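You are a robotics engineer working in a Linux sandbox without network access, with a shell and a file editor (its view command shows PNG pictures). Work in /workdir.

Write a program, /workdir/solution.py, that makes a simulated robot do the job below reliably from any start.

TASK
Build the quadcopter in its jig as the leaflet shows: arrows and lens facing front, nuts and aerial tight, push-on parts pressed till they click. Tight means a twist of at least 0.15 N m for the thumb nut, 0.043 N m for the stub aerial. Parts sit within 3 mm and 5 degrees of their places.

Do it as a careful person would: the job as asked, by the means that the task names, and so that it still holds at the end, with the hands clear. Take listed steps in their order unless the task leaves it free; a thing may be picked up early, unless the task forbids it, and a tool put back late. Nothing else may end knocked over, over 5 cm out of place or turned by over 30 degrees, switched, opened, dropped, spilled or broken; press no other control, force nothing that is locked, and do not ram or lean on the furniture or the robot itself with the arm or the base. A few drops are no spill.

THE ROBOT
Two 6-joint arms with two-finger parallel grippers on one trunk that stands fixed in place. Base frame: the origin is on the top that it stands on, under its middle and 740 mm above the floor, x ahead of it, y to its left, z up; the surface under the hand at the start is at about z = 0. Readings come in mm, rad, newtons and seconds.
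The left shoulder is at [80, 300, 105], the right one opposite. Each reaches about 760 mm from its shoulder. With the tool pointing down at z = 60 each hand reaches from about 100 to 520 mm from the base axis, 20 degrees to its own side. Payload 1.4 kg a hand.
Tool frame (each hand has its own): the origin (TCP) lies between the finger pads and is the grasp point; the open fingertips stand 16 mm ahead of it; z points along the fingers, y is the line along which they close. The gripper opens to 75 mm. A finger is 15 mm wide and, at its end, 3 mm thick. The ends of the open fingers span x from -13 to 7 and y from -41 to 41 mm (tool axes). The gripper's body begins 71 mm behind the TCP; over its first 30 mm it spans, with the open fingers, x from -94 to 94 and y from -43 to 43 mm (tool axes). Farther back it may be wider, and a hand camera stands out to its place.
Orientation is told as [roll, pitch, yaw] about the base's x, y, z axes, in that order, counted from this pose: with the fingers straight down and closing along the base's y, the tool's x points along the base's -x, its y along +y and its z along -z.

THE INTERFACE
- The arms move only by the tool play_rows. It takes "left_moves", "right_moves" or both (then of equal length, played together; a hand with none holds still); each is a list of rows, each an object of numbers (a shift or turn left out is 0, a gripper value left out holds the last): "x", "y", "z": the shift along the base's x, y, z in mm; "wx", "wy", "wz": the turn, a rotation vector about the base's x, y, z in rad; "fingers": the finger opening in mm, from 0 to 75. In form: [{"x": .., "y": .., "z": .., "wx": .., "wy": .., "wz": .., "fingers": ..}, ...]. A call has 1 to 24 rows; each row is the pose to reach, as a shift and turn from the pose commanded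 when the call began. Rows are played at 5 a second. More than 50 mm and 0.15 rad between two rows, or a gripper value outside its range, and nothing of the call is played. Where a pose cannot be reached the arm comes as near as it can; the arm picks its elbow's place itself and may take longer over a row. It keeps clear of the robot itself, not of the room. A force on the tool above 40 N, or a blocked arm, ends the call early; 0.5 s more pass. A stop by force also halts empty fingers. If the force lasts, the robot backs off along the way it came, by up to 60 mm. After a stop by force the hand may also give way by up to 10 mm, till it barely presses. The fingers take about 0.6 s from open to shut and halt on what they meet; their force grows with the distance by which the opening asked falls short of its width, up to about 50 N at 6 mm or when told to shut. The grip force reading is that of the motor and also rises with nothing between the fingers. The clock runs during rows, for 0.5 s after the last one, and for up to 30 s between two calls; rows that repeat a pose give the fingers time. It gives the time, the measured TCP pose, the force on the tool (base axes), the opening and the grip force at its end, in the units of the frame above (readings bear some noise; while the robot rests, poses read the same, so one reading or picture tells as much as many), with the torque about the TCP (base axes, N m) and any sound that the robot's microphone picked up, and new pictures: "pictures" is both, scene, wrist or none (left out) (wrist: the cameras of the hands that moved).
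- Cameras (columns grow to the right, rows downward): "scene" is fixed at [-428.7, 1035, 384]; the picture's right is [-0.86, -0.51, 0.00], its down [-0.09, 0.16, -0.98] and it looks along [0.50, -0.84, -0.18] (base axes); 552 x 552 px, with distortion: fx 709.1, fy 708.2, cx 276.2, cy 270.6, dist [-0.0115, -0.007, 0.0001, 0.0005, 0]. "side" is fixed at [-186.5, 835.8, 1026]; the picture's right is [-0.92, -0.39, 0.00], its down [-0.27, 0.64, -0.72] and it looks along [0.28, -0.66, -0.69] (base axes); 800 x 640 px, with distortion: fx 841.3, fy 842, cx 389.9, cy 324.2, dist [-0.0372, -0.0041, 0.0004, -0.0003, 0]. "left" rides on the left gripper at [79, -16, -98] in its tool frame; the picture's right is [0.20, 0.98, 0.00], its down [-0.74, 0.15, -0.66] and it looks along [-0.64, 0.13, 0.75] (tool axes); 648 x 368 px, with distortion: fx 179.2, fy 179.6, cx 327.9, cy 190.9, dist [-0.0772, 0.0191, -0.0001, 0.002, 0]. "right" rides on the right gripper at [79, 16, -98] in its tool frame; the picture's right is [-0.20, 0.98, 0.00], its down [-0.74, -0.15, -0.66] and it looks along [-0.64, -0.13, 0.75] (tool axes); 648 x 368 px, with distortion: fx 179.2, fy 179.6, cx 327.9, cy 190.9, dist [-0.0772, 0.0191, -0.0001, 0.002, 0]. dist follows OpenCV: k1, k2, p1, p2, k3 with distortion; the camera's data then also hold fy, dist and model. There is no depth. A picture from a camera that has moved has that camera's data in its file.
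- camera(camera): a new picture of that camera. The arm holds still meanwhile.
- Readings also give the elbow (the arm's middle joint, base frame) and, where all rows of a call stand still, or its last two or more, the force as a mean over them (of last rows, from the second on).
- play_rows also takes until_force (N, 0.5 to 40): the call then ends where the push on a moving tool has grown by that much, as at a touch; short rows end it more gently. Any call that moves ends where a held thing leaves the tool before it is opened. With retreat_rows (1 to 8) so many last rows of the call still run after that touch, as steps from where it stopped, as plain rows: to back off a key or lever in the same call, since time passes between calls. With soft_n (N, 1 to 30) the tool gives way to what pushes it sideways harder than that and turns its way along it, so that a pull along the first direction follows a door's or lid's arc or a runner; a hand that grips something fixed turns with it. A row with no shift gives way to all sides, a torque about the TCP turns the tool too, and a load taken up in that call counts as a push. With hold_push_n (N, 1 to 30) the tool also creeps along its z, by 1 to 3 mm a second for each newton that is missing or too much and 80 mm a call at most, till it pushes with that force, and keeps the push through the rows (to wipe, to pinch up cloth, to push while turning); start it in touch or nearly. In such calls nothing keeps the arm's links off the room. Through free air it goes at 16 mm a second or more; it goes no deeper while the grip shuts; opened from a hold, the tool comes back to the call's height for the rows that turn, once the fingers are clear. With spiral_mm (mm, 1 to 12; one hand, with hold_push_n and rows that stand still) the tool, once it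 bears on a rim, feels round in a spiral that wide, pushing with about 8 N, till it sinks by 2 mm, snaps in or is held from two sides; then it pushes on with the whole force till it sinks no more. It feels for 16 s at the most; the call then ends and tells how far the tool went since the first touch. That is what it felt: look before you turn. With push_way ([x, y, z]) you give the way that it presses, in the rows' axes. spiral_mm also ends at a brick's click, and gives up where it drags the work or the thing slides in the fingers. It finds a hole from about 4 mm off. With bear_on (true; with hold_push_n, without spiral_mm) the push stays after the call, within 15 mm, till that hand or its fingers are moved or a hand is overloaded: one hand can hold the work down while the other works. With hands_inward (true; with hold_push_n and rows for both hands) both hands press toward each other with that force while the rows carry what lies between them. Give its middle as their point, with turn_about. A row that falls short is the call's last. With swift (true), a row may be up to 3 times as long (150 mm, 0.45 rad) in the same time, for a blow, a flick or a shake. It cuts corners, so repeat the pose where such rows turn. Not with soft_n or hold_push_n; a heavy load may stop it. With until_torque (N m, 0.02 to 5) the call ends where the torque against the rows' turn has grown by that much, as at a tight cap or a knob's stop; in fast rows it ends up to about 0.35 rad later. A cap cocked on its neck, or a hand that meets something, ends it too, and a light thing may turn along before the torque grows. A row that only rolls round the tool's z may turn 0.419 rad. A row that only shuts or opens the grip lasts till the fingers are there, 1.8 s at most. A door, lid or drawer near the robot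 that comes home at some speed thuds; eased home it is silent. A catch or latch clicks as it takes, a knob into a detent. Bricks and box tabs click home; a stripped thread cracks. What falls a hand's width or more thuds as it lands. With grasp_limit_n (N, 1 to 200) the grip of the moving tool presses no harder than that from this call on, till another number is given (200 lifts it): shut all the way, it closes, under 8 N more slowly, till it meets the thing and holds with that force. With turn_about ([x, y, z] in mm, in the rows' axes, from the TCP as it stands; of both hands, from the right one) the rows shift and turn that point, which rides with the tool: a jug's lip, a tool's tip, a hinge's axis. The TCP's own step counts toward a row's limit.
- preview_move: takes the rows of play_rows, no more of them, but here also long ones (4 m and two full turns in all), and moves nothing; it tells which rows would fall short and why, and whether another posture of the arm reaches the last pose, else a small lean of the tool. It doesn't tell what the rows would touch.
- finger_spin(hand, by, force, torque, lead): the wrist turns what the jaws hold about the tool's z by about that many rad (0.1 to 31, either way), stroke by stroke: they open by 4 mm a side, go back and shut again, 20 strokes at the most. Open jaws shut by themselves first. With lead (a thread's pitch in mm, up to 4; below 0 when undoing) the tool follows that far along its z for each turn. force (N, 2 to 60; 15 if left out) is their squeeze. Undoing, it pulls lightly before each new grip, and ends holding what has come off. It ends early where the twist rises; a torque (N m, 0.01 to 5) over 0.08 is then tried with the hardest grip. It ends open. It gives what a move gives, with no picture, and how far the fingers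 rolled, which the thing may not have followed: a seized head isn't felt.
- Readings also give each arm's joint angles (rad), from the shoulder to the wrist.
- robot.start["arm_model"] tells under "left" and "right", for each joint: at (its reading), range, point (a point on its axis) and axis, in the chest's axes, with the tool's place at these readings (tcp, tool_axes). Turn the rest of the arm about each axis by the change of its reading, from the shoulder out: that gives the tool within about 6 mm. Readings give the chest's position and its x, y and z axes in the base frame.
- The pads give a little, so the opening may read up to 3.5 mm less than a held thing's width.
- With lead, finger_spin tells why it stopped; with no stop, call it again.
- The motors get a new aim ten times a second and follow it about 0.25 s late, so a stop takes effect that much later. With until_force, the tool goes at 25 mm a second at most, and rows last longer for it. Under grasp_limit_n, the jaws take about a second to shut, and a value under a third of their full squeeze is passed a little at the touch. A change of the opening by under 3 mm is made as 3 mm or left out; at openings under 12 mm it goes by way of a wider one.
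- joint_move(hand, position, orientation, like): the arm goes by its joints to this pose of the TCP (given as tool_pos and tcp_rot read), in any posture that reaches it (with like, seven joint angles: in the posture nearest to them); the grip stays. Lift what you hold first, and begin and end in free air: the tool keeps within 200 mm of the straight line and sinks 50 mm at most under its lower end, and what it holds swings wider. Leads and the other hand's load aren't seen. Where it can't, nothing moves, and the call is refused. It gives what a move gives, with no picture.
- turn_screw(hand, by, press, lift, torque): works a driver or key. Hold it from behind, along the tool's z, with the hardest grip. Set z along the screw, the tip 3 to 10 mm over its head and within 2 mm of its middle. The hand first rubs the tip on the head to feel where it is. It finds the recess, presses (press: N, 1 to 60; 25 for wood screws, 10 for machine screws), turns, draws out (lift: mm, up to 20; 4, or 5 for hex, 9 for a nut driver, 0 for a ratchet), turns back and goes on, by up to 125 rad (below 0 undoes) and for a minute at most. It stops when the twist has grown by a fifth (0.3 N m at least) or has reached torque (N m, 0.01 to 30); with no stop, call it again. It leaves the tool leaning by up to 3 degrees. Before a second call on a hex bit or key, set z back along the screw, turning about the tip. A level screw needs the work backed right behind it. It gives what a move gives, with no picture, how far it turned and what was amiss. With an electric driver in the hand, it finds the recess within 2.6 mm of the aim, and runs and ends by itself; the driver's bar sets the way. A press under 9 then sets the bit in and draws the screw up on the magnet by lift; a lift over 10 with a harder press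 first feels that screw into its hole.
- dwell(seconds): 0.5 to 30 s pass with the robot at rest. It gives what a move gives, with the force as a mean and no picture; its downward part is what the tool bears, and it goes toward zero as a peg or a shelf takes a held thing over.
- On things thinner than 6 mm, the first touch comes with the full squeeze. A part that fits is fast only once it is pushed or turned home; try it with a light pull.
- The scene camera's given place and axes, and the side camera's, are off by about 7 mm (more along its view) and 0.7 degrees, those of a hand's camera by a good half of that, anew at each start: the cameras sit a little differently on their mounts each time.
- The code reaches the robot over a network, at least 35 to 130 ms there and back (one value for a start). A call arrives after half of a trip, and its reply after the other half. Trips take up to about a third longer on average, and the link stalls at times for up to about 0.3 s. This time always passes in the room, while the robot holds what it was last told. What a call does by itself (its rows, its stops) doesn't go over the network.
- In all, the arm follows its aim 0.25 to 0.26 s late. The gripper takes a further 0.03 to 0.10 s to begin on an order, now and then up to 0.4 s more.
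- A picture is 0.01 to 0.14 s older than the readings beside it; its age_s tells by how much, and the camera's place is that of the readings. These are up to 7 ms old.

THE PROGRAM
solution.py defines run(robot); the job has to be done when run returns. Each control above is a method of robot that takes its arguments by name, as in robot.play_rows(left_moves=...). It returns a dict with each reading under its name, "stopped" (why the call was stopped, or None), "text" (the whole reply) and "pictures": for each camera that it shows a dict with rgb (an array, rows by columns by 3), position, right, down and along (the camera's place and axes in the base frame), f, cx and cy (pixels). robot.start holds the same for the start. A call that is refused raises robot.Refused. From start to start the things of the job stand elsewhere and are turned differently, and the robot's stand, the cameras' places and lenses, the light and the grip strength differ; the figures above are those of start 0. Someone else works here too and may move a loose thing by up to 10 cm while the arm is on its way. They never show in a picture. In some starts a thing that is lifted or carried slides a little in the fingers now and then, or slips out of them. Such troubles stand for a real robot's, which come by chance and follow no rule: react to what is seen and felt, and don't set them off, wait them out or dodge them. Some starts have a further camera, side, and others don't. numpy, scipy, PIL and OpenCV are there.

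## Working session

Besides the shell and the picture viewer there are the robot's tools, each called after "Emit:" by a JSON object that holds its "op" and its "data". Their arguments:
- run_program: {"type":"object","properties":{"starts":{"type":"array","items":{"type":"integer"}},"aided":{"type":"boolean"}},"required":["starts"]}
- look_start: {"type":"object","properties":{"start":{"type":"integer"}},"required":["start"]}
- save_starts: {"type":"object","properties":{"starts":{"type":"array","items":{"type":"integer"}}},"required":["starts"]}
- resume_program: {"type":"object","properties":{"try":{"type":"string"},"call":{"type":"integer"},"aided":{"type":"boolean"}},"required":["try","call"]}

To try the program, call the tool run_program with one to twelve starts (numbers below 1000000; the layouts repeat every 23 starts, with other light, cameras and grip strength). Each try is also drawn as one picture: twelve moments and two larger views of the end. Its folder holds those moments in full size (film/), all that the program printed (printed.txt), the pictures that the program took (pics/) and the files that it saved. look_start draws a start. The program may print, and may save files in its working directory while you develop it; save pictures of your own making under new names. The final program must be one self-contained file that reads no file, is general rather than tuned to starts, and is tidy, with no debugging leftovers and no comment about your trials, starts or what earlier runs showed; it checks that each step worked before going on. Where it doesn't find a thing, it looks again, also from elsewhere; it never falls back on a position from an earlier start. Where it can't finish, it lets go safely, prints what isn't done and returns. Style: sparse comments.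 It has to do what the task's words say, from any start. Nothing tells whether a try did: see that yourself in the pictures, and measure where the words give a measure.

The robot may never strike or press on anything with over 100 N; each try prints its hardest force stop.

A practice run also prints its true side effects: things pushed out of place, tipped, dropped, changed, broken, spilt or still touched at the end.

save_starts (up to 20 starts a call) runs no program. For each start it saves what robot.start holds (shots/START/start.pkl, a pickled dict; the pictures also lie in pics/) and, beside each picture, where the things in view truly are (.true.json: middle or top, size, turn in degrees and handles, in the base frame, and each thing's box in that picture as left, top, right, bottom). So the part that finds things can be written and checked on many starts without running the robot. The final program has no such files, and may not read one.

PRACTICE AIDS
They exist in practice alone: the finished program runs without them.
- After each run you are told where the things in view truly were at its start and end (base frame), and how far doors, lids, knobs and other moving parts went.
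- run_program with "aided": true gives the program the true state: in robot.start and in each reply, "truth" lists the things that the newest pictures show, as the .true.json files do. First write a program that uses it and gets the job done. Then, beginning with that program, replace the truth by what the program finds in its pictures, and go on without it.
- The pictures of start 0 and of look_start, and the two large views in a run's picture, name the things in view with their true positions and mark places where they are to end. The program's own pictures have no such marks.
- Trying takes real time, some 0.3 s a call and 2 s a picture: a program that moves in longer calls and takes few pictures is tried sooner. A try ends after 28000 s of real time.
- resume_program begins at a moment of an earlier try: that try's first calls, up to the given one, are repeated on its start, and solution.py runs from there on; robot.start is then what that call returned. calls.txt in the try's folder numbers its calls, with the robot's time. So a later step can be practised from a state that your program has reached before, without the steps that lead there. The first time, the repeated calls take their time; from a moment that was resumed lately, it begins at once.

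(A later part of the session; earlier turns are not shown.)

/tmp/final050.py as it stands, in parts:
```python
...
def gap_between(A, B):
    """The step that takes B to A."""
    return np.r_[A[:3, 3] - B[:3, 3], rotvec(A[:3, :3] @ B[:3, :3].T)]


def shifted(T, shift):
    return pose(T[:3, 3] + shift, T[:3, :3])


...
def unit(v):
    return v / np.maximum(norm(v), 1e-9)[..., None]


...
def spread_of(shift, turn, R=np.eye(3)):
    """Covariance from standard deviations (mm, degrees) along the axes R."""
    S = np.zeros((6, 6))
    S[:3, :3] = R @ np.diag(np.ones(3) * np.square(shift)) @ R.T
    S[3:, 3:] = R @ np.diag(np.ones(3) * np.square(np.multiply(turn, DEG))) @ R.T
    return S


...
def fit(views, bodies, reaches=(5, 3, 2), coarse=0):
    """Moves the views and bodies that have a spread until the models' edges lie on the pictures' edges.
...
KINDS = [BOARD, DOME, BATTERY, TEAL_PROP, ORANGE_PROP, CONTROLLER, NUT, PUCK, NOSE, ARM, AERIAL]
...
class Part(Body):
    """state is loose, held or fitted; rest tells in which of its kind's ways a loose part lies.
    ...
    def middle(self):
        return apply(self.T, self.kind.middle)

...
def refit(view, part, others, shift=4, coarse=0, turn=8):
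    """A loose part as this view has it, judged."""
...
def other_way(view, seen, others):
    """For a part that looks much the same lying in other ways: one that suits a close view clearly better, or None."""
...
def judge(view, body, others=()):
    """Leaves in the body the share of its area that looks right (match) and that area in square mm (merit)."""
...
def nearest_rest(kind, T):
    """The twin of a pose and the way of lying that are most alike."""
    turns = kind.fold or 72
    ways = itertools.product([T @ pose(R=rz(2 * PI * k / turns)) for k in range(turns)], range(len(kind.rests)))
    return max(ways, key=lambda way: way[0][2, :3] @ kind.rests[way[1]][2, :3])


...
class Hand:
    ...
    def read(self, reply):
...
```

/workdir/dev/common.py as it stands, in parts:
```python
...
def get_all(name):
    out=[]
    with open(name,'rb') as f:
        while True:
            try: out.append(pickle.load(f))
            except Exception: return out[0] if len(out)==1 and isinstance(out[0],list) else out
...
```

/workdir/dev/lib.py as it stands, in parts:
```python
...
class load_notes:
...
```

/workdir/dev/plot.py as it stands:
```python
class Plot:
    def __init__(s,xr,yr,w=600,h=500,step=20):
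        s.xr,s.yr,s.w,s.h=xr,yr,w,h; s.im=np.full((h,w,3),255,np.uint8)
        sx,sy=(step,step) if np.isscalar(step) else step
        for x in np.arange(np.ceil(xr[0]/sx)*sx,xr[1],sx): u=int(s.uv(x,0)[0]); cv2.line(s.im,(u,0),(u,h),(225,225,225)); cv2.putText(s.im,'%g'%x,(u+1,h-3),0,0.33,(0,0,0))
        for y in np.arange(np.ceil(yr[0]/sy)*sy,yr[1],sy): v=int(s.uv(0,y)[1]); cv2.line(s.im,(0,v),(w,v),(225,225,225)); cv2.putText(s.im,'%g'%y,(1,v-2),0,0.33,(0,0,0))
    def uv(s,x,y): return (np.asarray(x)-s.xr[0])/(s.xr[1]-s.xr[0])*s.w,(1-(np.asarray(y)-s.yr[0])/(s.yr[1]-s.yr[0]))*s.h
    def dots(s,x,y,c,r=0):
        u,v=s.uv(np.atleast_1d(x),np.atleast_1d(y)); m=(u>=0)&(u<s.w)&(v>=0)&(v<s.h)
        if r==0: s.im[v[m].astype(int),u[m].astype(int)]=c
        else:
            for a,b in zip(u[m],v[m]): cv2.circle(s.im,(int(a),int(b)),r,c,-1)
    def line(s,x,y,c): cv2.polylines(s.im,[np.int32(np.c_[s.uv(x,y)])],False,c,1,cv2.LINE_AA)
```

View /workdir/pics/a149.png

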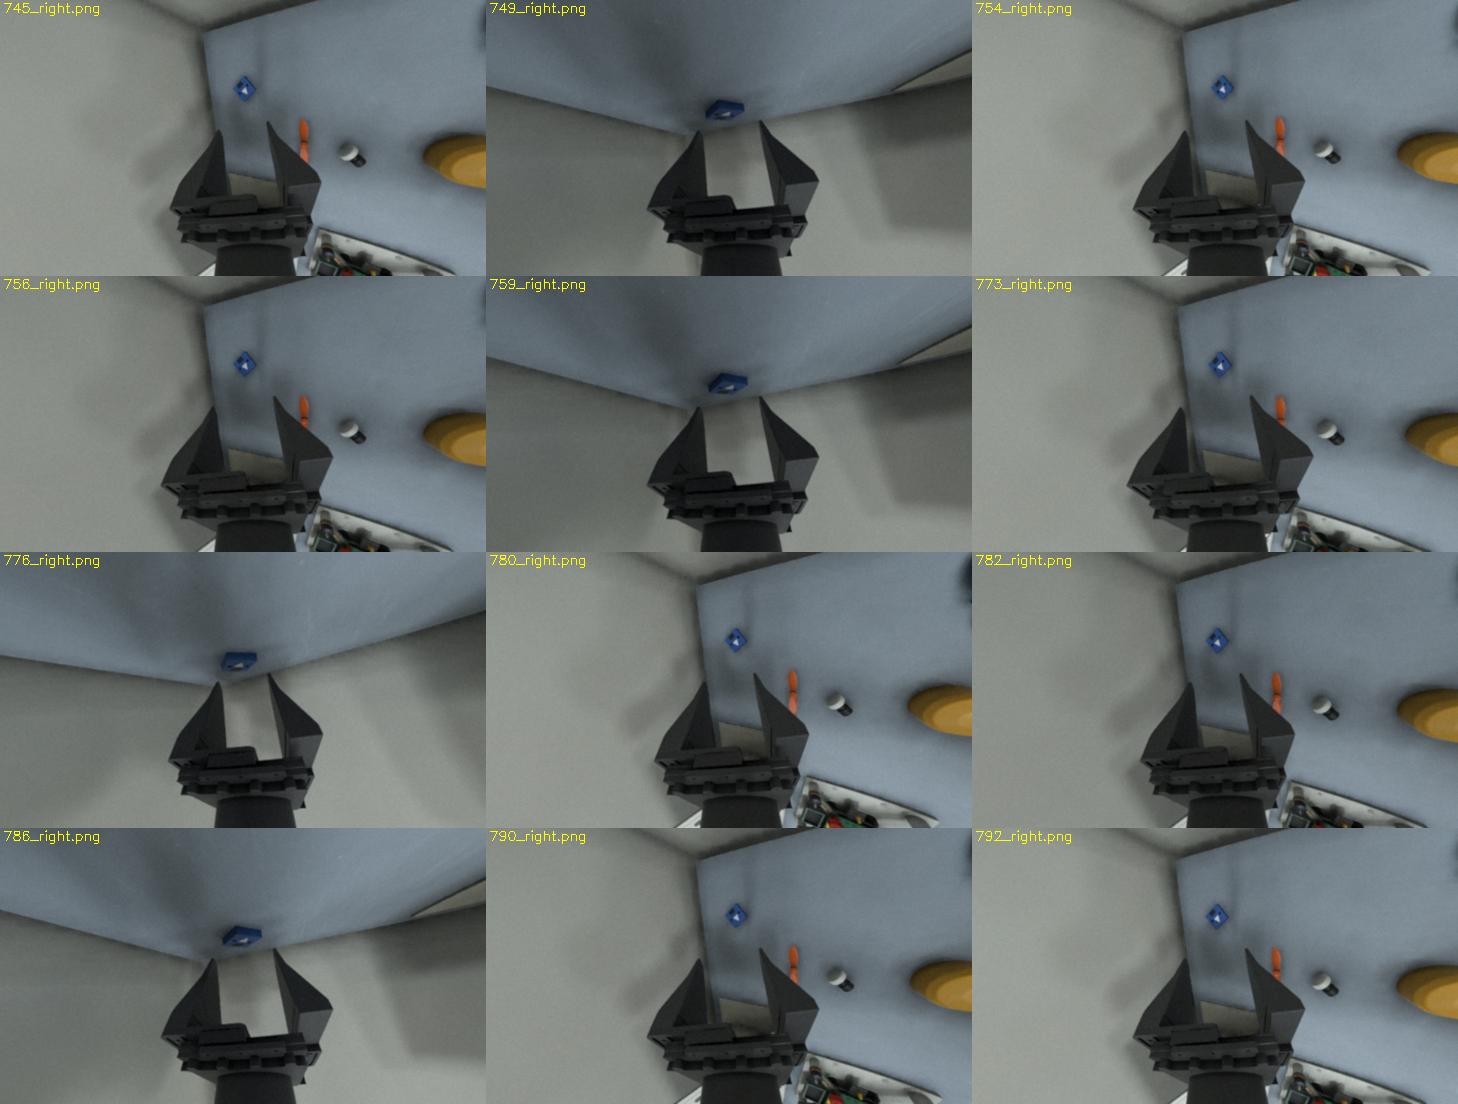

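```bash
cd /workdir; grep -n -A14 "^== flight controller" runs/047_start126/log.txt | cut -c1-170 | head -40; cat > /tmp/g1.py <<'EOF'
exec(open('dev/lib.py').read())
import re
rows=[]
for d in sorted(glob.glob('runs/04[679]_start*')):
    try: L=get_all(d+'/notes.pkl')
    except Exception: continue
    log=open(d+'/log.txt').read().split('\n')
    for k,(tag,v,b) in enumerate(L):
        if tag=='hover':
            name,T=b[0]; ray=unit(T[:3,3]-v['T'][:3,3]); el=np.degrees(np.arcsin(-ray[2]))
            if el<36:
                i=[i for i,l in enumerate(log) if l.startswith('hover #%d '%k)][0]
                print(d[5:],name,T[:2,3].round(),'el %.0f'%el,log[i][6:95],'|',log[i+1][:150])
            rows.append(el)
print(np.histogram(rows,[0,20,25,30,35,40,45,50,60,90]))
EOF
python /tmp/g1.py
```

```text
291:== flight controller [ 656. -481.] right via cost 11.6 pen 2.1 tilt 42/42 t 1641.0
292-hover #95 sup 0.46 ext 341 match 0.57 shown 1.00 [ 6.2  1.2  0.   0.  -0.   1.3] gap 52.8 F [-0.2 -0.5  0.3]
293-closed #96 sup 0.28 ext 320 match 0.55 shown 1.00 [-1.6 -0.7 -0.   0.  -0.   0. ] gap 31.2 F [ 0.  -0.4  0.8] [-2.2 -1.8 -2.9 -0.2  0.9 -0.3]
294-held #97 sup 0.28 ext 320 match 0.55 shown 1.00 [-0. -0. -0.  0. -0.  0.] [0.56 0.46] slid 0.0
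295-Trying again: the flight controller has slipped out.
296:== flight controller [ 581. -488.] right via cost 32.3 pen 0.2 tilt 44/35 t 1676.3
297-hover #98 sup 0.78 ext 189 match 0.69 shown 1.00 [ 0.6 -3.4  0.   0.   0.   0.5] gap 41.0 F [0.2 0.5 0.1]
298-closed #99 sup 0.43 ext 176 match 0.52 shown 0.99 [ 1.  -0.7  0.   0.  -0.  -0. ] gap 30.7 F [-0.8  0.1  2.5] [ 0.2  0.9 -1.1  0.3 -0.  -0. ]
299-held #100 sup 0.43 ext 178 match 0.52 shown 0.99 [ 0.  0.  0. -0. -0. -0.] [0.68 0.64] slid 0.0
300-held #101 sup 0.95 ext 183 match 0.78 shown 1.00 [ 0.   0.2  3.2 -1.2 -0.8 -0.2] [1.12 1.22 1.2  1.2  1.17 0.88] slid 3.6
301-held #102 sup 0.95 ext 183 match 0.79 shown 1.00 [-0.   0.   0.1 -0.  -0.  -0. ] [1.35 1.23] slid 0.0
302-down [ 0.1 -0.  -2.3  0.  -0.4 -0.1] gap 30.7 F [ 0.   0.7 -0.1]
303-left #103 sup 0.13 ext 327 match 0.06 shown 1.00 [-2.2  1.2  0.  -0.  -0.  -0.9]
304:== flight controller [ 223. -113.] right via cost 2.8 pen 0.4 tilt 40/35 t 1727.5
305-hover #104 sup 0.50 ext 419 match 0.41 shown 1.00 [-0.  -0.2 -0.   0.   0.   2.5] gap 40.8 F [-1.2  0.7 -0.2]
306-closed #105 sup 0.24 ext 402 match 0.10 shown 0.98 [-0.3 -0.3 -0.   0.   0.  -0. ] gap 31.0 F [-0.4 -1.2  1. ] [ 0.4 -0.4  0.5 -0.  -0.  -0.2]
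307-held #106 sup 0.26 ext 379 match 0.10 shown 0.99 [-0.1 -0.  -0.1  0.   0.  -0. ] [0.31 0.24 0.22 0.21 0.19 0.11] slid 0.0
308-held #107 sup 0.52 ext 379 match 0.47 shown 0.99 [-0.1 -0.2 -0.1  0.   0.  -0.1] [0.76 0.67] slid 0.0
309-down [ 0.6 -0.7 -1.3 -0.1  0.   0. ] gap 31.0 F [ 0.  -1.7 -0.3]
310-left #108 sup 0.38 ext 330 match 0.31 shown 1.00 [-0.5  0.2  0.   0.  -0.  -0.2]
311:== flight controller [ 222. -112.] right last cost 0.5 pen 0.0 tilt 0/0 t 1764.2
312-hover #109 sup 0.97 ext 380 match 0.68 shown 1.00 [ 0.3  1.3 -0.  -0.   0.  -0.2] gap 46.1 F [ 0.3  0.7 -1.4]
313-closed #110 sup 0.89 ext 377 match 0.46 shown 0.99 [ 0.1  0.4 -0.   0.  -0.  -0. ] gap 31.2 F [0.2 0.2 1.9] [-0.1  0.   1.4 -0.  -0.1  0.3]
314-goal [390.3 -82.   48.5]
315-jig #111 sup 0.43 ext 696 [-0.6  1.5  0.2 -0.1  0.   0.2] [-0.1  0.1  0.   0.   0.  -0.7]
316-held #112 sup 0.64 ext 377 match 0.20 shown 0.99 [-0.   0.  -0.  -0.   0.  -0.1] [0.74 0.62] slid 0.0
317-jig #113 sup 0.46 ext 712 [-0.4  0.6  0.  -0.  -0.   0.1] [-0.1  0.1  0.  -0.   0.  -0.7]
318-held #114 sup 0.66 ext 379 match 0.16 shown 0.99 [-0.   0.   0.   0.   0.  -0.1] [0.74 0.63] slid 0.0
319-lined up [-1.4 -1.6  8.2 -0.3  0.4  0.1] [0. 0. 0.]
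320-lowered [-0.2  0.   1.8  0.1  0.   0.1] gap 31.2 F [-0.6 -1.1  2.4]  TRUE [[384.0, -80.0, 55.0], -90.0, 0]
321- push 8 sunk 0.2 [-0.4  0.2 -1.  -0.1  0.3 -0. ] gap 31.2 F [-0.3 -1.2  6.8]  TRUE [[384.0, -80.0, 55.0], -90.0, 0]
322- push 13 sunk 0.2 [-0.7  0.5 -1.5  0.   0.4 -0.1] gap 31.2 F [ 0.4 -0.4 13.2]  TRUE [[384.0, -80.0, 55.0], -90.0, 0]
323- push 17 sunk 0.1 [-0.7  0.5 -1.8  0.   0.4 -0.1] gap 31.2 F [ 0.8 -0.3 17.3]  TRUE [[384.0, -80.0, 54.0], -90.0, 0]
324- push 20 sunk 1.0 [-0.6  0.5 -3.  -0.1  0.5 -0.1] gap 31.2 F [-0.9  0.2 20.3] heard: snap TRUE [[384.0, -80.0, 54.0], -90.0, 0]
325-fitted #115 sup 0.80 ext 388 match 0.36 shown 1.00 [-0.   0.2  0.4  0.1  0.1 -0.1]
046_start0 stub aerial [369. -42.] el 12 #14 sup 0.66 ext 105 match 0.58 shown 1.00 [-0.6 -2.2  0.   0.  -0.  -0.4] gap 27.0 F [-0 | closed #15 sup 0.60 ext 45 match 0.51 shown 0.88 [ 0.  -0.1  0.   0.  -0.   0. ] gap 11.7 F [0.9 0.8 0. ] [-0.4  0.6 -0.7  0.1  0.1  0.1]
046_start13 stub aerial [241. 201.] el 13 #6 sup 0.66 ext 102 match 0.44 shown 1.00 [ 0.4 -0.1 -0.  -0.   0.   0. ] gap 26.9 F [-0. | closed #7 sup 0.59 ext 36 match 0.09 shown 0.82 [ 0.1 -0.1  0.   0.  -0.  -0.5] gap 11.7 F [ 0.1  0.  -0.5] [-0.7  0.1  0.2  0.1  0.  -0.1]
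046_start20 battery [635. 208.] el 35 #2 sup 0.73 ext 273 match 0.58 shown 1.00 [ 2.1 -0.2  0.  -0.   0.   0.1] gap 41.9 F [ 1. | closed #3 sup 0.52 ext 221 match 0.54 shown 0.97 [ 2.8  1.1  0.  -0.   0.  -0. ] gap 28.2 F [ 1.4 -0.2  0.2] [ 0.1 -0.7 -0.9  0.1  0.1  0.1]
046_start20 stub aerial [180. 109.] el 14 #31 sup 0.71 ext 109 match 0.52 shown 1.00 [ 1.3  1.8  0.  -0.  -0.   0.4] gap 25.1 F [ 0 | closed #32 sup 0.57 ext 41 match 0.15 shown 0.87 [ 0.3 -0.6 -0.   0.   0.  -0.9] gap 11.8 F [-0.5 -0.7  1.1] [ 0.8 -0.8  0.1 -0.3 -0.1 -0.2]
046_start20 stub aerial [346. -13.] el 15 #33 sup 0.62 ext 113 match 0.26 shown 1.00 [-3.1  0.7 -0.  -0.  -0.  -0.4] gap 26.4 F [0. | closed #34 sup 0.46 ext 41 match 0.12 shown 0.84 [-0.7 -0.4 -0.  -0.  -0.  -0.7] gap 11.2 F [-0.4 -0.5  0.7] [-0.8 -1.  -0.5 -0.   0.1 -0.1]
046_start3 positioning puck [116. -23.] el 23 #7 sup 0.24 ext 105 match 0.44 shown 1.00 [-0.3 -3.2 -0.   0.  -0.  -0.7] gap 40.0 F [-0. | closed #8 sup 0.18 ext 96 match 0.05 shown 0.97 [-0.6 -0.6 -0.   0.  -0.  -0.5] gap 24.1 F [-0.4  0.8  0.2] [ 0.1 -0.2 -0.5  0.1 -0.  -0.1]
046_start3 thumb nut [219. 334.] el 28 #15 sup 0.84 ext 161 match 0.25 shown 1.00 [ 1.9  1.5 -0.  -0.  -0.   0.8] gap 38.9 F [0. | closed #16 sup 0.46 ext 135 match 0.07 shown 0.95 [ 2.9 -2.8  0.   0.   0.  -0.3] gap 22.3 F [-0.3 -0.1  0.3] [ 0.8 -0.1  0.6  0.  -0.   0. ]
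046_start3 motor arm [158.  76.] el 33 #29 sup 0.43 ext 513 match 0.30 shown 0.95 [ 0.3 -0.8 -0.  -0.  -0.  -0.5] gap 30.1 F [ 0 | closed #30 sup 0.50 ext 314 match 0.11 shown 0.70 [-0.3  0.2 -0.  -0.   0.   0.1] gap 14.9 F [0.4 0.  0.5] [-0.1  0.1  0.1 -0.1 -0.1  0.1]
046_start9 stub aerial [321. 104.] el 15 #21 sup 0.53 ext 118 match 0.45 shown 1.00 [0.67 0.87 0.   0.   0.   0.03] gap 26.9 F [0. | closed #22 sup 0.35 ext 46 match 0.19 shown 0.87 [0.37 0.7  0.   0.   0.   0.01] gap 11.3 F [-0.1  0.5  0.5] [ 0.5  0.8  1.   0.2 -0.1  0.1]
046_start9 motor arm [677. 365.] el 28 #34 sup 0.68 ext 852 match 0.44 shown 1.00 [ 0.8 -0.7 -0.  -0.  -0.  -0. ] gap 32.0 F [-0 | closed #35 sup 0.62 ext 861 match 0.41 shown 0.99 [-0.9 -1.3 -0.  -0.  -0.   0.5] gap 22.2 F [-0.5  0.  -0.2] [-1.  -0.3 -1.4 -0.3  0.1  0.1]
047_start115 motor arm [264.  53.] el 36 #4 sup 0.73 ext 500 match 0.17 shown 1.00 [ 1.1 -0.   0.   0.  -0.  -0.5] gap 30.2 F [0.6 | closed #5 sup 0.70 ext 287 match 0.05 shown 0.70 [ 0.1 -0.2 -0.  -0.   0.  -0.1] gap 15.1 F [0.9 0.3 1.8] [-0.5  0.   0.  -0.1 -0.1 -0.2]
047_start115 positioning puck [203. -97.] el 23 #123 sup 0.16 ext 126 match 0.42 shown 1.00 [-2.5  3.  -0.  -0.  -0.   0.3] gap 38.2 F [- | closed #124 sup 0.06 ext 96 match -0.07 shown 0.96 [-0.5 -0.  -0.  -0.  -0.   0.5] gap 24.5 F [ 0.6 -0.2 -0.4] [-1.  -0.8  1.1 -0.  -0.2  0. ]
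047_start115 positioning puck [200. -96.] el 23 #128 sup 0.19 ext 117 match 0.42 shown 1.00 [-2.6  3.5 -0.  -0.  -0.   1. ] gap 39.2 F [  | closed #129 sup 0.07 ext 99 match -0.01 shown 0.94 [-1.8  0.1 -0.  -0.  -0.   1.3] gap 24.1 F [-0.9  0.  -0.8] [ 0.1  0.1 -0.8 -0.  -0.  -0.1]
047_start115 stub aerial [193. 108.] el 14 #143 sup 0.66 ext 105 match 0.54 shown 1.00 [ 0.5  2.6  0.  -0.  -0.   0.4] gap 27.4 F [0 | closed #144 sup 0.25 ext 43 match 0.16 shown 0.84 [ 1.9 -0.   0.  -0.  -0.   0.6] gap 11.9 F [-0.3 -1.3  2.5] [ 2.5  0.  -0.2 -0.2 -0.4 -0.7]
047_start116 positioning puck [ 300. -236.] el 19 #115 sup 0.28 ext 101 match 0.83 shown 1.00 [ 3.4 -2.   0.   0.   0.   0.5] gap 39.6 F [- | closed #116 sup 0.18 ext 90 match 0.38 shown 0.95 [ 0.7  0.7  0.   0.   0.  -0.8] gap 24.4 F [-1.  -0.8  1. ] [-0.3 -0.5  0.6  0.  -0.1 -0.4]
047_start117 positioning puck [ 192. -106.] el 19 #117 sup 0.14 ext 98 match 0.20 shown 1.00 [ 0.2 -0.3  0.   0.   0.  -0.7] gap 40.2 F [-0 | Trying again: the positioning puck is not where it was.
047_start117 positioning puck [ 192. -106.] el 19 #118 sup 0.13 ext 98 match 0.17 shown 1.00 [-0.4 -1.   0.   0.  -0.   0.7] gap 40.2 F [-0 | Trying again: the positioning puck is not where it was.
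047_start117 positioning puck [ 193. -106.] el 19 #119 sup 0.16 ext 98 match 0.26 shown 1.00 [ 0.7 -0.6  0.   0.   0.  -1.2] gap 40.2 F [0. | closed #120 sup 0.13 ext 84 match -0.08 shown 0.96 [-0.7 -0.4  0.   0.  -0.   0.6] gap 24.3 F [-0.3  0.7 -1. ] [-0.1 -0.6  0.9 -0.3 -0.  -0.1]
047_start117 teal propeller [ 663. -194.] el 32 #170 sup 0.62 ext 188 match 0.67 shown 1.00 [ 1.2  0.2  0.   0.   0.  -0.3] gap 32.7 F [- | closed #171 sup 0.36 ext 152 match 0.43 shown 0.89 [-2.7 -0.7 -0.  -0.  -0.   2.4] gap 11.9 F [ 0.  -0.1  0.4] [-1.6  0.3 -0.8  0.1  0.7  0.3]
047_start118 positioning puck [115. -18.] el 22 #121 sup 0.45 ext 115 match 0.53 shown 1.00 [ 1.   2.7  0.  -0.   0.   4.3] gap 39.4 F [- | closed #122 sup 0.15 ext 98 match 0.20 shown 0.98 [-0.  -0.9 -0.   0.   0.  -0.3] gap 24.2 F [ 0.2  0.8 -0.2] [-0.3 -0.7 -0.1 -0.2 -0.  -0. ]
047_start118 stub aerial [249. 190.] el 14 #136 sup 0.70 ext 113 match 0.52 shown 1.00 [ 2.3  0.   0.  -0.   0.   0.1] gap 27.0 F [- | closed #137 sup 0.32 ext 42 match 0.19 shown 0.85 [ 0.6 -0.9  0.  -0.   0.   0.5] gap 11.8 F [ 0.3 -0.1  1.2] [-0.3  0.  -0.5  0.1  0.1 -0.1]
047_start118 orange propeller [408. -93.] el 25 #165 sup 0.75 ext 175 match 0.66 shown 1.00 [-1.   0.7  0.   0.  -0.   0.8] gap 29.8 F [- | closed #166 sup 0.44 ext 107 match 0.34 shown 0.95 [ 0.2 -2.  -0.   0.  -0.   4.2] gap 11.2 F [-0.1  0.2  1.3] [-0.2 -0.4 -0.9 -0.3  0.1  0. ]
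047_start119 positioning puck [ 200. -105.] el 20 #111 sup 0.37 ext 101 match 0.78 shown 1.00 [-0.3  0.9 -0.  -0.  -0.  -0.2] gap 40.0 F [0 | closed #112 sup 0.11 ext 98 match 0.21 shown 0.96 [-0.8 -0.5 -0.  -0.  -0.   0.9] gap 24.1 F [ 0.1  0.9 -0.1] [-0.9  0.5 -0.7 -0.2  0.1 -0.1]
047_start119 positioning puck [ 203. -100.] el 20 #116 sup 0.45 ext 102 match 0.74 shown 1.00 [-0.4  0.9  0.   0.   0.   0.4] gap 40.0 F [0 | closed #117 sup 0.16 ext 90 match 0.16 shown 0.96 [-0.7 -0.1 -0.  -0.  -0.   0.7] gap 24.1 F [ 0.1 -0.1  0.4] [0.48 0.23 0.08 0.   0.   0.  ]
047_start119 teal propeller [ 279. -439.] el 29 #159 sup 0.67 ext 139 match 0.72 shown 1.00 [ 2.6 -0.6  0.   0.   0.  -0. ] gap 25.8 F [- | closed #160 sup 0.45 ext 88 match 0.52 shown 0.94 [ 1.5 -1.2  0.   0.   0.   0.4] gap 11.8 F [-0.1  0.8 -0.3] [-0.6 -0.4  0.3 -0.3  0.1 -0.1]
047_start120 positioning puck [201. -99.] el 20 #121 sup 0.13 ext 102 match 0.59 shown 1.00 [-2.2  4.6 -0.  -0.  -0.  -0.3] gap 40.1 F [0 | closed #122 sup 0.11 ext 86 match 0.10 shown 0.96 [-0.7 -0.4 -0.  -0.  -0.   0.8] gap 24.1 F [0.8 0.4 0.3] [0.09 0.64 0.48 0.   0.   0.  ]
047_start120 stub aerial [246. 242.] el 13 #132 sup 0.55 ext 100 match 0.50 shown 1.00 [-2.3  3.1  0.  -0.  -0.   0.6] gap 27.3 F [- | closed #133 sup 0.24 ext 42 match 0.21 shown 0.82 [ 1.4  0.6 -0.   0.   0.   1.6] gap 12.2 F [ 0.8  0.3 -0.3] [ 1.9 -0.2 -1.7 -0.2 -0.4 -0.1]
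047_start121 motor arm [587. 245.] el 25 #14 sup 0.81 ext 458 match 0.38 shown 1.00 [ 0.4 -0.1  0.   0.  -0.  -0.1] gap 29.9 F [ 0 | closed #15 sup 0.69 ext 300 match 0.19 shown 0.84 [ 1.3 -0.7  0.  -0.  -0.  -0.1] gap 15.0 F [0.4 0.2 0.2] [-0.9  0.1 -0.5 -0.2  0.1  0.1]
047_start121 positioning puck [ 417. -154.] el 20 #105 sup 0.30 ext 96 match 0.72 shown 1.00 [ 2.1 -0.5  0.   0.   0.  -0.4] gap 39.4 F [0. | closed #106 sup 0.26 ext 85 match 0.34 shown 0.97 [ 0.7  0.2  0.   0.   0.  -0.3] gap 24.1 F [ 0.1  0.9 -0.4] [-1.5 -0.4 -1.4 -0.3  0.4  0.1]
047_start121 stub aerial [240. 201.] el 14 #120 sup 0.69 ext 101 match 0.48 shown 1.00 [ 1.6  2.   0.  -0.   0.   0.3] gap 27.2 F [0 | closed #121 sup 0.29 ext 33 match 0.17 shown 0.80 [ 1.1 -0.6  0.  -0.   0.   0.9] gap 11.6 F [-0.1 -0.4  1.2] [-1.2 -0.1 -0.  -0.   0.1 -0. ]
047_start122 positioning puck [205. -90.] el 22 #118 sup 0.24 ext 112 match 0.66 shown 1.00 [-0.1  5.7 -0.  -0.  -0.   0.3] gap 40.2 F [  | closed #119 sup 0.13 ext 94 match 0.13 shown 0.97 [-0.6 -0.2  0.   0.  -0.   0.6] gap 24.3 F [0.9 0.  0.4] [0.62 0.2  1.23 0.   0.   0.  ]
047_start122 positioning puck [159. -15.] el 21 #124 sup 0.26 ext 106 match 0.55 shown 1.00 [ 0.6 -0.8  0.   0.   0.  -1.3] gap 40.2 F [  | closed #125 sup 0.13 ext 86 match -0.02 shown 0.98 [ 0.6  0.1  0.   0.   0.  -0.4] gap 24.3 F [ 0.   0.6 -0.3] [-0.7 -0.8  1.  -0.1 -0.  -0.1]
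047_start122 stub aerial [248. 192.] el 15 #139 sup 0.70 ext 110 match 0.44 shown 1.00 [ 3.9  2.1  0.  -0.   0.   0.4] gap 27.0 F [  | closed #140 sup 0.40 ext 47 match 0.10 shown 0.83 [ 0.4  0.   0.  -0.   0.  -0.6] gap 12.0 F [ 0.8 -1.2  1.4] [ 0.5 -0.8 -1.  -0.4  0.2  0. ]
047_start123 motor arm [473.  96.] el 31 #13 sup 0.63 ext 468 match 0.27 shown 1.00 [ 0.3 -0.2  0.  -0.   0.   0.5] gap 30.0 F [ 0 | closed #14 sup 0.67 ext 277 match 0.11 shown 0.72 [ 0.1 -0.2  0.   0.   0.  -0.2] gap 15.2 F [-0.6  0.3  0.3] [-2.1 -0.4  0.3  0.1  0.4 -0.1]
047_start123 positioning puck [207. -86.] el 22 #117 sup 0.11 ext 105 match 0.55 shown 1.00 [-4.3 -0.3 -0.   0.  -0.   0.6] gap 40.0 F [- | closed #118 sup 0.07 ext 86 match 0.08 shown 0.98 [ 0.1 -0.2  0.  -0.   0.   0.1] gap 24.1 F [ 0.8  0.  -0.6] [ 0.7  0.8 -0.2  0.1  0.1  0.2]
047_start123 positioning puck [173. -95.] el 8 #119 sup 0.79 ext 213 match 0.63 shown 1.00 [-0.5  0.2 -0.  -0.   0.  -0.6] gap 25.9 F [0 | closed #120 sup 0.79 ext 132 match 0.38 shown 0.98 [-0.1 -0.1 -0.  -0.  -0.   0. ] gap 16.6 F [0.  0.2 0.6] [-0.8  0.6 -0.7  0.1 -0.1  0. ]
047_start123 positioning puck [145. 120.] el 21 #128 sup 0.36 ext 103 match 0.44 shown 1.00 [ 0.7  1.2  0.  -0.   0.   0.8] gap 40.3 F [- | closed #129 sup 0.11 ext 84 match -0.01 shown 0.98 [ 0.1  0.1  0.  -0.  -0.   0.1] gap 24.1 F [ 0.1 -0.4  1.2] [ 1.2  0.4  1.6 -0.1 -0.3 -0.4]
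047_start123 stub aerial [535. 357.] el 14 #139 sup 0.67 ext 108 match 0.41 shown 1.00 [ 0.9  1.3  0.  -0.   0.  -0.1] gap 27.0 F [0 | closed #140 sup 0.35 ext 40 match 0.11 shown 0.81 [ 0.3  0.6  0.  -0.   0.   0.2] gap 11.5 F [-0.3  0.3 -0.3] [-0.3  0.3 -0.3 -0.   0.1  0.2]
047_start124 motor arm [678. 365.] el 20 #21 sup 0.69 ext 850 match 0.53 shown 1.00 [ 0.4  0.1  0.   0.   0.  -0.4] gap 32.1 F [ 1 | closed #22 sup 0.74 ext 721 match 0.44 shown 0.99 [-0.5  0.   0.   0.   0.  -0.2] gap 22.4 F [1.4 0.  1.2] [-0.  -0.3  0.3 -0.   0.1  0.1]
047_start124 positioning puck [ 196. -141.] el 21 #177 sup 0.11 ext 107 match 0.59 shown 1.00 [-0.   2.3 -0.  -0.   0.   0.6] gap 40.0 F [0 | closed #178 sup 0.10 ext 90 match -0.01 shown 0.96 [-0.7  0.3 -0.  -0.  -0.   0.7] gap 24.2 F [-0.1  0.8  0.4] [-0.8 -0.8  1.1 -0.3  0.1 -0.2]
047_start125 motor arm [484. 128.] el 24 #0 sup 0.73 ext 454 match 0.34 shown 1.00 [ 0.5 -0.4 -0.  -0.   0.  -0.1] gap 30.7 F [ 0. | closed #1 sup 0.72 ext 259 match 0.14 shown 0.73 [ 0.7  0.2  0.  -0.  -0.   0. ] gap 14.8 F [0.4 0.  1.1] [-0.8  0.2  0.3  0.   0.1  0. ]
047_start125 positioning puck [ 403. -235.] el 21 #125 sup 0.13 ext 108 match 0.59 shown 1.00 [-1.8 -2.4 -0.   0.  -0.   0.2] gap 39.2 F [- | closed #126 sup 0.11 ext 94 match 0.05 shown 0.98 [-0.4 -0.3 -0.   0.  -0.  -0.2] gap 24.4 F [0.4 0.2 0.2] [ 0.4 -1.2  0.4 -0.   0.  -0.3]
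047_start126 motor arm [362. 173.] el 31 #2 sup 0.68 ext 503 match 0.32 shown 1.00 [ 0.9  0.1  0.   0.  -0.   0.4] gap 30.0 F [-0. | closed #3 sup 0.66 ext 322 match 0.15 shown 0.82 [ 0.3 -0.2  0.   0.   0.  -0.1] gap 14.9 F [1.  1.5 1.1] [-0.4  0.1 -0.3 -0.2  0.2  0.1]
047_start126 flight controller [ 663. -480.] el 24 #95 sup 0.46 ext 341 match 0.57 shown 1.00 [ 6.2  1.2  0.   0.  -0.   1.3] gap 52.8 F [-0 | closed #96 sup 0.28 ext 320 match 0.55 shown 1.00 [-1.6 -0.7 -0.   0.  -0.   0. ] gap 31.2 F [ 0.  -0.4  0.8] [-2.2 -1.8 -2.9 -0.2  0.9 -0.3]
047_start126 flight controller [ 580. -492.] el 20 #98 sup 0.78 ext 189 match 0.69 shown 1.00 [ 0.6 -3.4  0.   0.   0.   0.5] gap 41.0 F [0. | closed #99 sup 0.43 ext 176 match 0.52 shown 0.99 [ 1.  -0.7  0.   0.  -0.  -0. ] gap 30.7 F [-0.8  0.1  2.5] [ 0.2  0.9 -1.1  0.3 -0.  -0. ]
047_start126 flight controller [ 220. -111.] el 23 #104 sup 0.50 ext 419 match 0.41 shown 1.00 [-0.  -0.2 -0.   0.   0.   2.5] gap 40.8 F [- | closed #105 sup 0.24 ext 402 match 0.10 shown 0.98 [-0.3 -0.3 -0.   0.   0.  -0. ] gap 31.0 F [-0.4 -1.2  1. ] [ 0.4 -0.4  0.5 -0.  -0.  -0.2]
047_start126 positioning puck [ 239. -116.] el 20 #146 sup 0.35 ext 100 match 0.82 shown 1.00 [ 0.7 -0.1  0.   0.   0.  -0.7] gap 40.1 F [- | closed #147 sup 0.15 ext 83 match 0.17 shown 0.96 [-0.6 -0.  -0.  -0.  -0.   0.4] gap 24.2 F [ 0.6  0.5 -0.5] [-0.1 -0.1  0.1 -0.2 -0.1 -0.1]
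047_start126 stub aerial [240. 200.] el 14 #165 sup 0.66 ext 112 match 0.50 shown 1.00 [ 2.2  2.4  0.  -0.   0.   0.4] gap 27.1 F [0 | closed #166 sup 0.41 ext 50 match 0.20 shown 0.89 [ 0.9  0.5  0.  -0.   0.  -0.3] gap 11.8 F [-0.3 -0.3  0.2] [-0.8 -0.2 -0.1 -0.4  0.   0.3]
049_start127 positioning puck [197. -83.] el 20 #114 sup 0.33 ext 110 match 0.71 shown 1.00 [ 0.4  2.3 -0.  -0.   0.  -0.3] gap 40.0 F [- | closed #115 sup 0.09 ext 97 match 0.00 shown 0.97 [-0.7  0.5 -0.  -0.  -0.   0.7] gap 24.1 F [-0.5  0.   0.3] [ 1.  -0.5  0.4 -0.1 -0.3  0.2]
049_start128 motor arm [462.  54.] el 25 #8 sup 0.71 ext 447 match 0.22 shown 1.00 [ 0.1 -0.5 -0.   0.  -0.  -0. ] gap 30.3 F [-0. | closed #9 sup 0.66 ext 284 match 0.06 shown 0.81 [-0.   0.3 -0.  -0.   0.   0.1] gap 15.0 F [ 0.1 -1.1  0. ] [-0.3 -0.1 -0.2  0.1  0.2  0. ]
049_start128 motor arm [618. 329.] el 24 #15 sup 0.67 ext 439 match 0.33 shown 1.00 [ 0.8  1.3  0.   0.  -0.  -0.6] gap 30.0 F [1. | closed #16 sup 0.68 ext 283 match 0.17 shown 0.81 [ 0.3  1.   0.   0.  -0.   0.1] gap 15.0 F [-1.3 -0.7 -0.3] [-1.4 -0.5 -0.1 -0.1  0.3  0.3]
049_start129 positioning puck [ 251. -139.] el 20 #123 sup 0.34 ext 98 match 0.80 shown 1.00 [ 0.8 -0.2  0.   0.   0.  -0.3] gap 40.0 F [0. | closed #124 sup 0.25 ext 90 match 0.34 shown 0.97 [-0.4 -0.5  0.   0.   0.   0.5] gap 24.1 F [-0.9 -0.1  0.1] [-0.6 -0.   0.1 -0.  -0.1 -0.1]
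049_start130 positioning puck [331. 209.] el 20 #114 sup 0.17 ext 100 match 0.48 shown 1.00 [-1.4 -2.1 -0.   0.  -0.   1.6] gap 40.0 F [- | closed #115 sup 0.11 ext 84 match -0.02 shown 0.98 [-0.  -0.4 -0.   0.  -0.   0.3] gap 24.3 F [-0.3  0.8 -1.1] [-0.7  0.4  0.6  0.   0.  -0.1]
049_start131 motor arm [187. 364.] el 36 #7 sup 0.46 ext 517 match 0.34 shown 1.00 [0.79 0.89 0.   0.   0.   0.  ] gap 30.0 F [ 0. | closed #8 sup 0.45 ext 316 match 0.09 shown 0.76 [-0.   1.2  0.  -0.   0.  -0.1] gap 15.0 F [-0.6  0.8  4.5] [ 1.   0.  -0.5  0.2 -0.1  0.3]
049_start131 stub aerial [503. 389.] el 12 #120 sup 0.61 ext 107 match 0.37 shown 1.00 [ 1.2 -1.5  0.   0.   0.  -0.1] gap 27.1 F [0 | closed #121 sup 0.51 ext 39 match 0.10 shown 0.84 [ 0.3 -0.   0.   0.   0.   0.1] gap 11.9 F [-1.4 -0.6  1.2] [-0.5 -1.1  0.5 -0.1  0.2 -0.2]
049_start132 positioning puck [ 458. -412.] el 21 #121 sup 0.16 ext 104 match 0.65 shown 1.00 [ 1.6  0.8  0.  -0.   0.   0.4] gap 40.3 F [  | closed #122 sup 0.14 ext 89 match -0.00 shown 0.98 [-0.3 -0.7 -0.   0.  -0.   0.2] gap 24.2 F [-0.1  0.2  0.3] [-0.1 -0.3  0.9  0.2  0.1 -0.3]
049_start133 motor arm [155. -25.] el 35 #0 sup 0.80 ext 537 match 0.25 shown 1.00 [ 0.8  0.6  0.   0.   0.  -0.2] gap 30.8 F [ 0. | closed #1 sup 0.71 ext 300 match 0.04 shown 0.69 [ 0.4  0.1  0.  -0.   0.  -0.2] gap 15.0 F [ 0.6 -0.1  1.6] [ 0.4  0.8  0.4 -0.  -0.1  0.2]
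049_start133 motor arm [346. 209.] el 30 #7 sup 0.63 ext 499 match 0.17 shown 1.00 [ 0.1  0.3  0.   0.  -0.   0.4] gap 29.9 F [-0. | closed #8 sup 0.65 ext 288 match 0.03 shown 0.71 [ 0.4 -0.4  0.   0.   0.  -0.1] gap 15.2 F [0.5 0.9 0.5] [ 0.4 -0.3 -0.3 -0.2 -0.1  0. ]
049_start133 power board [ 650. -403.] el 30 #28 sup 0.45 ext 1279 match 0.43 shown 1.00 [ 2.   1.   0.   0.  -0.   0.5] gap 39.8 F [- | closed #29 sup 0.44 ext 1171 match 0.30 shown 0.98 [ 0.9 -0.1  0.   0.  -0.  -0. ] gap 25.7 F [-1.4  1.   1.1] [-0.9  1.3 -1.1  0.3  0.4  0.2]
049_start133 positioning puck [159.  18.] el 17 #120 sup 0.43 ext 108 match 0.39 shown 1.00 [ 0.4  1.6  0.  -0.  -0.   1.1] gap 40.3 F [- | closed #121 sup 0.38 ext 93 match 0.10 shown 0.98 [ 0.3 -0.5 -0.   0.   0.  -0.3] gap 24.2 F [0.6 0.2 0.5] [ 0.1  0.4 -0.   0.1 -0.1  0.1]
049_start133 stub aerial [242. 202.] el 12 #135 sup 0.60 ext 109 match 0.41 shown 1.00 [ 3.1  2.8  0.  -0.   0.   1.1] gap 27.1 F [0 | closed #136 sup 0.52 ext 38 match 0.14 shown 0.80 [ 0.  -0.5 -0.   0.  -0.  -0.2] gap 11.9 F [-0.5 -0.2  2.4] [-0.3 -0.9  0.2 -0.5  0.  -0.1]
049_start134 flight controller [ 504. -462.] el 24 #75 sup 0.48 ext 348 match 0.57 shown 1.00 [-0.6 -4.   0.  -0.   0.   1.2] gap 45.2 F [-0 | closed #76 sup 0.21 ext 299 match 0.50 shown 0.99 [-0.8 -4.4  0.   0.  -0.  -0. ] gap 30.8 F [-0.6  1.2  3. ] [-0.3 -0.5 -1.   0.2  0.3  0.1]
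049_start134 positioning puck [ 395. -324.] el 21 #108 sup 0.32 ext 106 match 0.82 shown 1.00 [ 0.8 -1.3  0.   0.   0.  -1. ] gap 39.8 F [  | closed #109 sup 0.11 ext 93 match 0.39 shown 0.99 [-0.2  0.  -0.  -0.  -0.   0.1] gap 24.1 F [0.2 0.2 1.4] [-0.1 -0.   0.5 -0.1 -0.2  0.1]
049_start135 motor arm [182.  49.] el 36 #5 sup 0.65 ext 508 match 0.31 shown 1.00 [ 1.7  0.9  0.   0.  -0.   0.2] gap 30.0 F [-0. | closed #6 sup 0.60 ext 289 match 0.11 shown 0.71 [ 0.1  0.   0.   0.  -0.  -0.1] gap 14.9 F [-0.1 -0.2  2.8] [ 0.2  0.1 -0.4 -0.  -0.2  0.1]
049_start135 positioning puck [ 390. -468.] el 21 #122 sup 0.15 ext 107 match 0.68 shown 1.00 [ 1.7  3.4 -0.  -0.   0.  -1.7] gap 40.3 F [  | closed #123 sup 0.12 ext 93 match 0.18 shown 0.96 [ 0.8 -0.1 -0.  -0.   0.  -0.7] gap 24.1 F [ 0.1 -0.7  0.6] [ 0.  -0.5 -0.1  0.1  0.  -0.2]
049_start137 motor arm [183. 245.] el 32 #7 sup 0.66 ext 514 match 0.42 shown 1.00 [-0.1  0.7  0.  -0.   0.   0.3] gap 30.1 F [ 0. | closed #8 sup 0.54 ext 329 match 0.14 shown 0.83 [ 0.5  0.8  0.  -0.   0.  -0.1] gap 15.0 F [0.1 0.5 0.4] [ 0.1  0.6 -1.   0.  -0.1  0.1]
049_start137 positioning puck [ 202. -100.] el 21 #121 sup 0.10 ext 107 match 0.60 shown 1.00 [-2.   3.5 -0.  -0.  -0.   0.4] gap 40.2 F [- | closed #122 sup 0.10 ext 93 match 0.15 shown 0.98 [-0.5  0.2 -0.  -0.  -0.   0.4] gap 24.1 F [ 0.4 -0.6  0.6] [ 0.3  0.3  0.6 -0.1  0.   0.1]
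(array([ 25,  25,   5,   7,  38,  38,  50, 218, 292]), array([ 0, 20, 25, 30, 35, 40, 45, 50, 60, 90]))
```

```bash
cd /workdir; cat > /tmp/g2.py <<'EOF'
exec(open('dev/lib.py').read())
K={k.name:k for k in KINDS}
def loose_fit(view,part,dz=3):
    best=None
    ray=part.middle()-view.T[:3,3]; way=ray/abs(ray[2])
    for h in (0,-3,3):
        seen=Part(part.kind,shifted(part.T,h*way),part.rest)
        seen.spread=spread_of((2,2,0.02),(0.02,0.02,6)); seen.spread[:3,:3]+=dz**2*np.outer(way,way)
        fit([view],[seen],(4,2.5,1.5)); judge(view,seen,[])
        if best is None or seen.support>best.support: best=seen
    return best
import collections
stats=collections.defaultdict(list)
for d in sorted(glob.glob('runs/04[79]_start*')):
    N=load_notes(d[5:])
    for k,(tag,v,b) in enumerate(N.L):
        if tag!='hover': continue
        name,T=b[0]; ray=unit(T[:3,3]-v['T'][:3,3]); el=np.degrees(np.arcsin(-ray[2])); kind=K[name]
        if el<42 or name=='flight controller' or k%7==0:
            _,view,_=N[k]; rest=nearest_rest(kind,T)[1]
            p=Part(kind,T,rest); s0=refit(view,p,[],4,0); s1=loose_fit(view,s0)
            stats[name,el<36,rest].append((s1.T[2,3]-T[2,3],s0.support,s1.support))
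            if name in('flight controller','power board') and el<42:
                o0=other_way(view,s0,[])
                print(d[5:],k,name,'el %.0f'%el,'sup %.2f -> %.2f'%(s0.support,s1.support),(s1.T-T)[:3,3].round(1),'other',o0 and (o0.rest,round(o0.support,2),round(o0.extent),round(s0.extent),gap_between(o0.T,s0.T).round(1)))
for key,v in sorted(stats.items()):
    v=np.array(v); print(key,len(v),'dz %.1f +- %.1f max %.1f'%(v[:,0].mean(),v[:,0].std(),abs(v[:,0]).max()),'sup',v[:,1:].mean(0).round(2))
EOF
time python /tmp/g2.py
```

```text
047_start126 95 flight controller el 24 sup 0.47 -> 0.73 [-6.2 -1.3  2.9] other None
047_start126 98 flight controller el 20 sup 0.78 -> 0.78 [-0.4  0.8  0.5] other None
047_start126 104 flight controller el 23 sup 0.53 -> 0.50 [-0.6  1.1 -0.5] other (2, np.float64(0.79), 482, 464, array([ 0.1, -0.1,  0. , -2.2,  2.2,  0. ]))
049_start133 28 power board el 30 sup 0.46 -> 0.65 [-2.   0.4  1.7] other None
049_start134 75 flight controller el 24 sup 0.48 -> 0.60 [0.6 4.3 2.2] other None
('battery', np.False_, 0) 8 dz -0.0 +- 0.7 max 1.1 sup [0.79 0.81]
('dome cover', np.False_, 0) 4 dz -0.4 +- 0.4 max 0.9 sup [0.83 0.85]
('flight controller', np.False_, 0) 30 dz 0.3 +- 0.9 max 3.3 sup [0.81 0.82]
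('flight controller', np.True_, 0) 2 dz 2.5 +- 0.4 max 2.9 sup [0.48 0.66]
('flight controller', np.True_, 1) 1 dz 0.5 +- 0.0 max 0.5 sup [0.78 0.78]
('flight controller', np.True_, 5) 1 dz -0.5 +- 0.0 max 0.5 sup [0.53 0.5 ]
('motor arm', np.False_, 0) 58 dz 0.9 +- 0.7 max 2.8 sup [0.65 0.67]
('motor arm', np.True_, 0) 13 dz 0.9 +- 0.7 max 3.0 sup [0.68 0.7 ]
('nose camera', np.False_, 0) 8 dz -0.2 +- 2.1 max 2.9 sup [0.43 0.44]
('orange propeller', np.False_, 0) 10 dz 0.5 +- 0.8 max 2.0 sup [0.9  0.91]
('orange propeller', np.True_, 0) 1 dz -0.1 +- 0.0 max 0.1 sup [0.74 0.74]
('positioning puck', np.False_, 0) 4 dz -1.0 +- 0.7 max 1.8 sup [0.65 0.66]
('positioning puck', np.False_, 1) 2 dz -0.4 +- 0.1 max 0.5 sup [0.72 0.72]
('positioning puck', np.True_, 1) 26 dz 1.8 +- 1.8 max 4.4 sup [0.27 0.31]
('positioning puck', np.True_, 2) 1 dz -0.3 +- 0.0 max 0.3 sup [0.79 0.81]
('power board', np.False_, 0) 3 dz 0.5 +- 0.2 max 0.9 sup [0.66 0.67]
('power board', np.True_, 0) 1 dz 1.7 +- 0.0 max 1.7 sup [0.46 0.65]
('stub aerial', np.False_, 0) 6 dz -0.4 +- 0.3 max 0.8 sup [0.87 0.87]
('stub aerial', np.False_, 1) 2 dz 0.5 +- 0.1 max 0.6 sup [0.85 0.85]
('stub aerial', np.True_, 1) 9 dz 1.2 +- 0.7 max 2.2 sup [0.66 0.73]
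('teal propeller', np.False_, 0) 8 dz 0.3 +- 1.1 max 2.1 sup [0.8  0.81]
('teal propeller', np.True_, 0) 2 dz -0.1 +- 0.2 max 0.2 sup [0.64 0.64]
('thumb nut', np.False_, 0) 12 dz -0.3 +- 1.2 max 3.0 sup [0.74 0.75]
real	1m8.015s
user	1m6.426s
sys	0m1.086s
```

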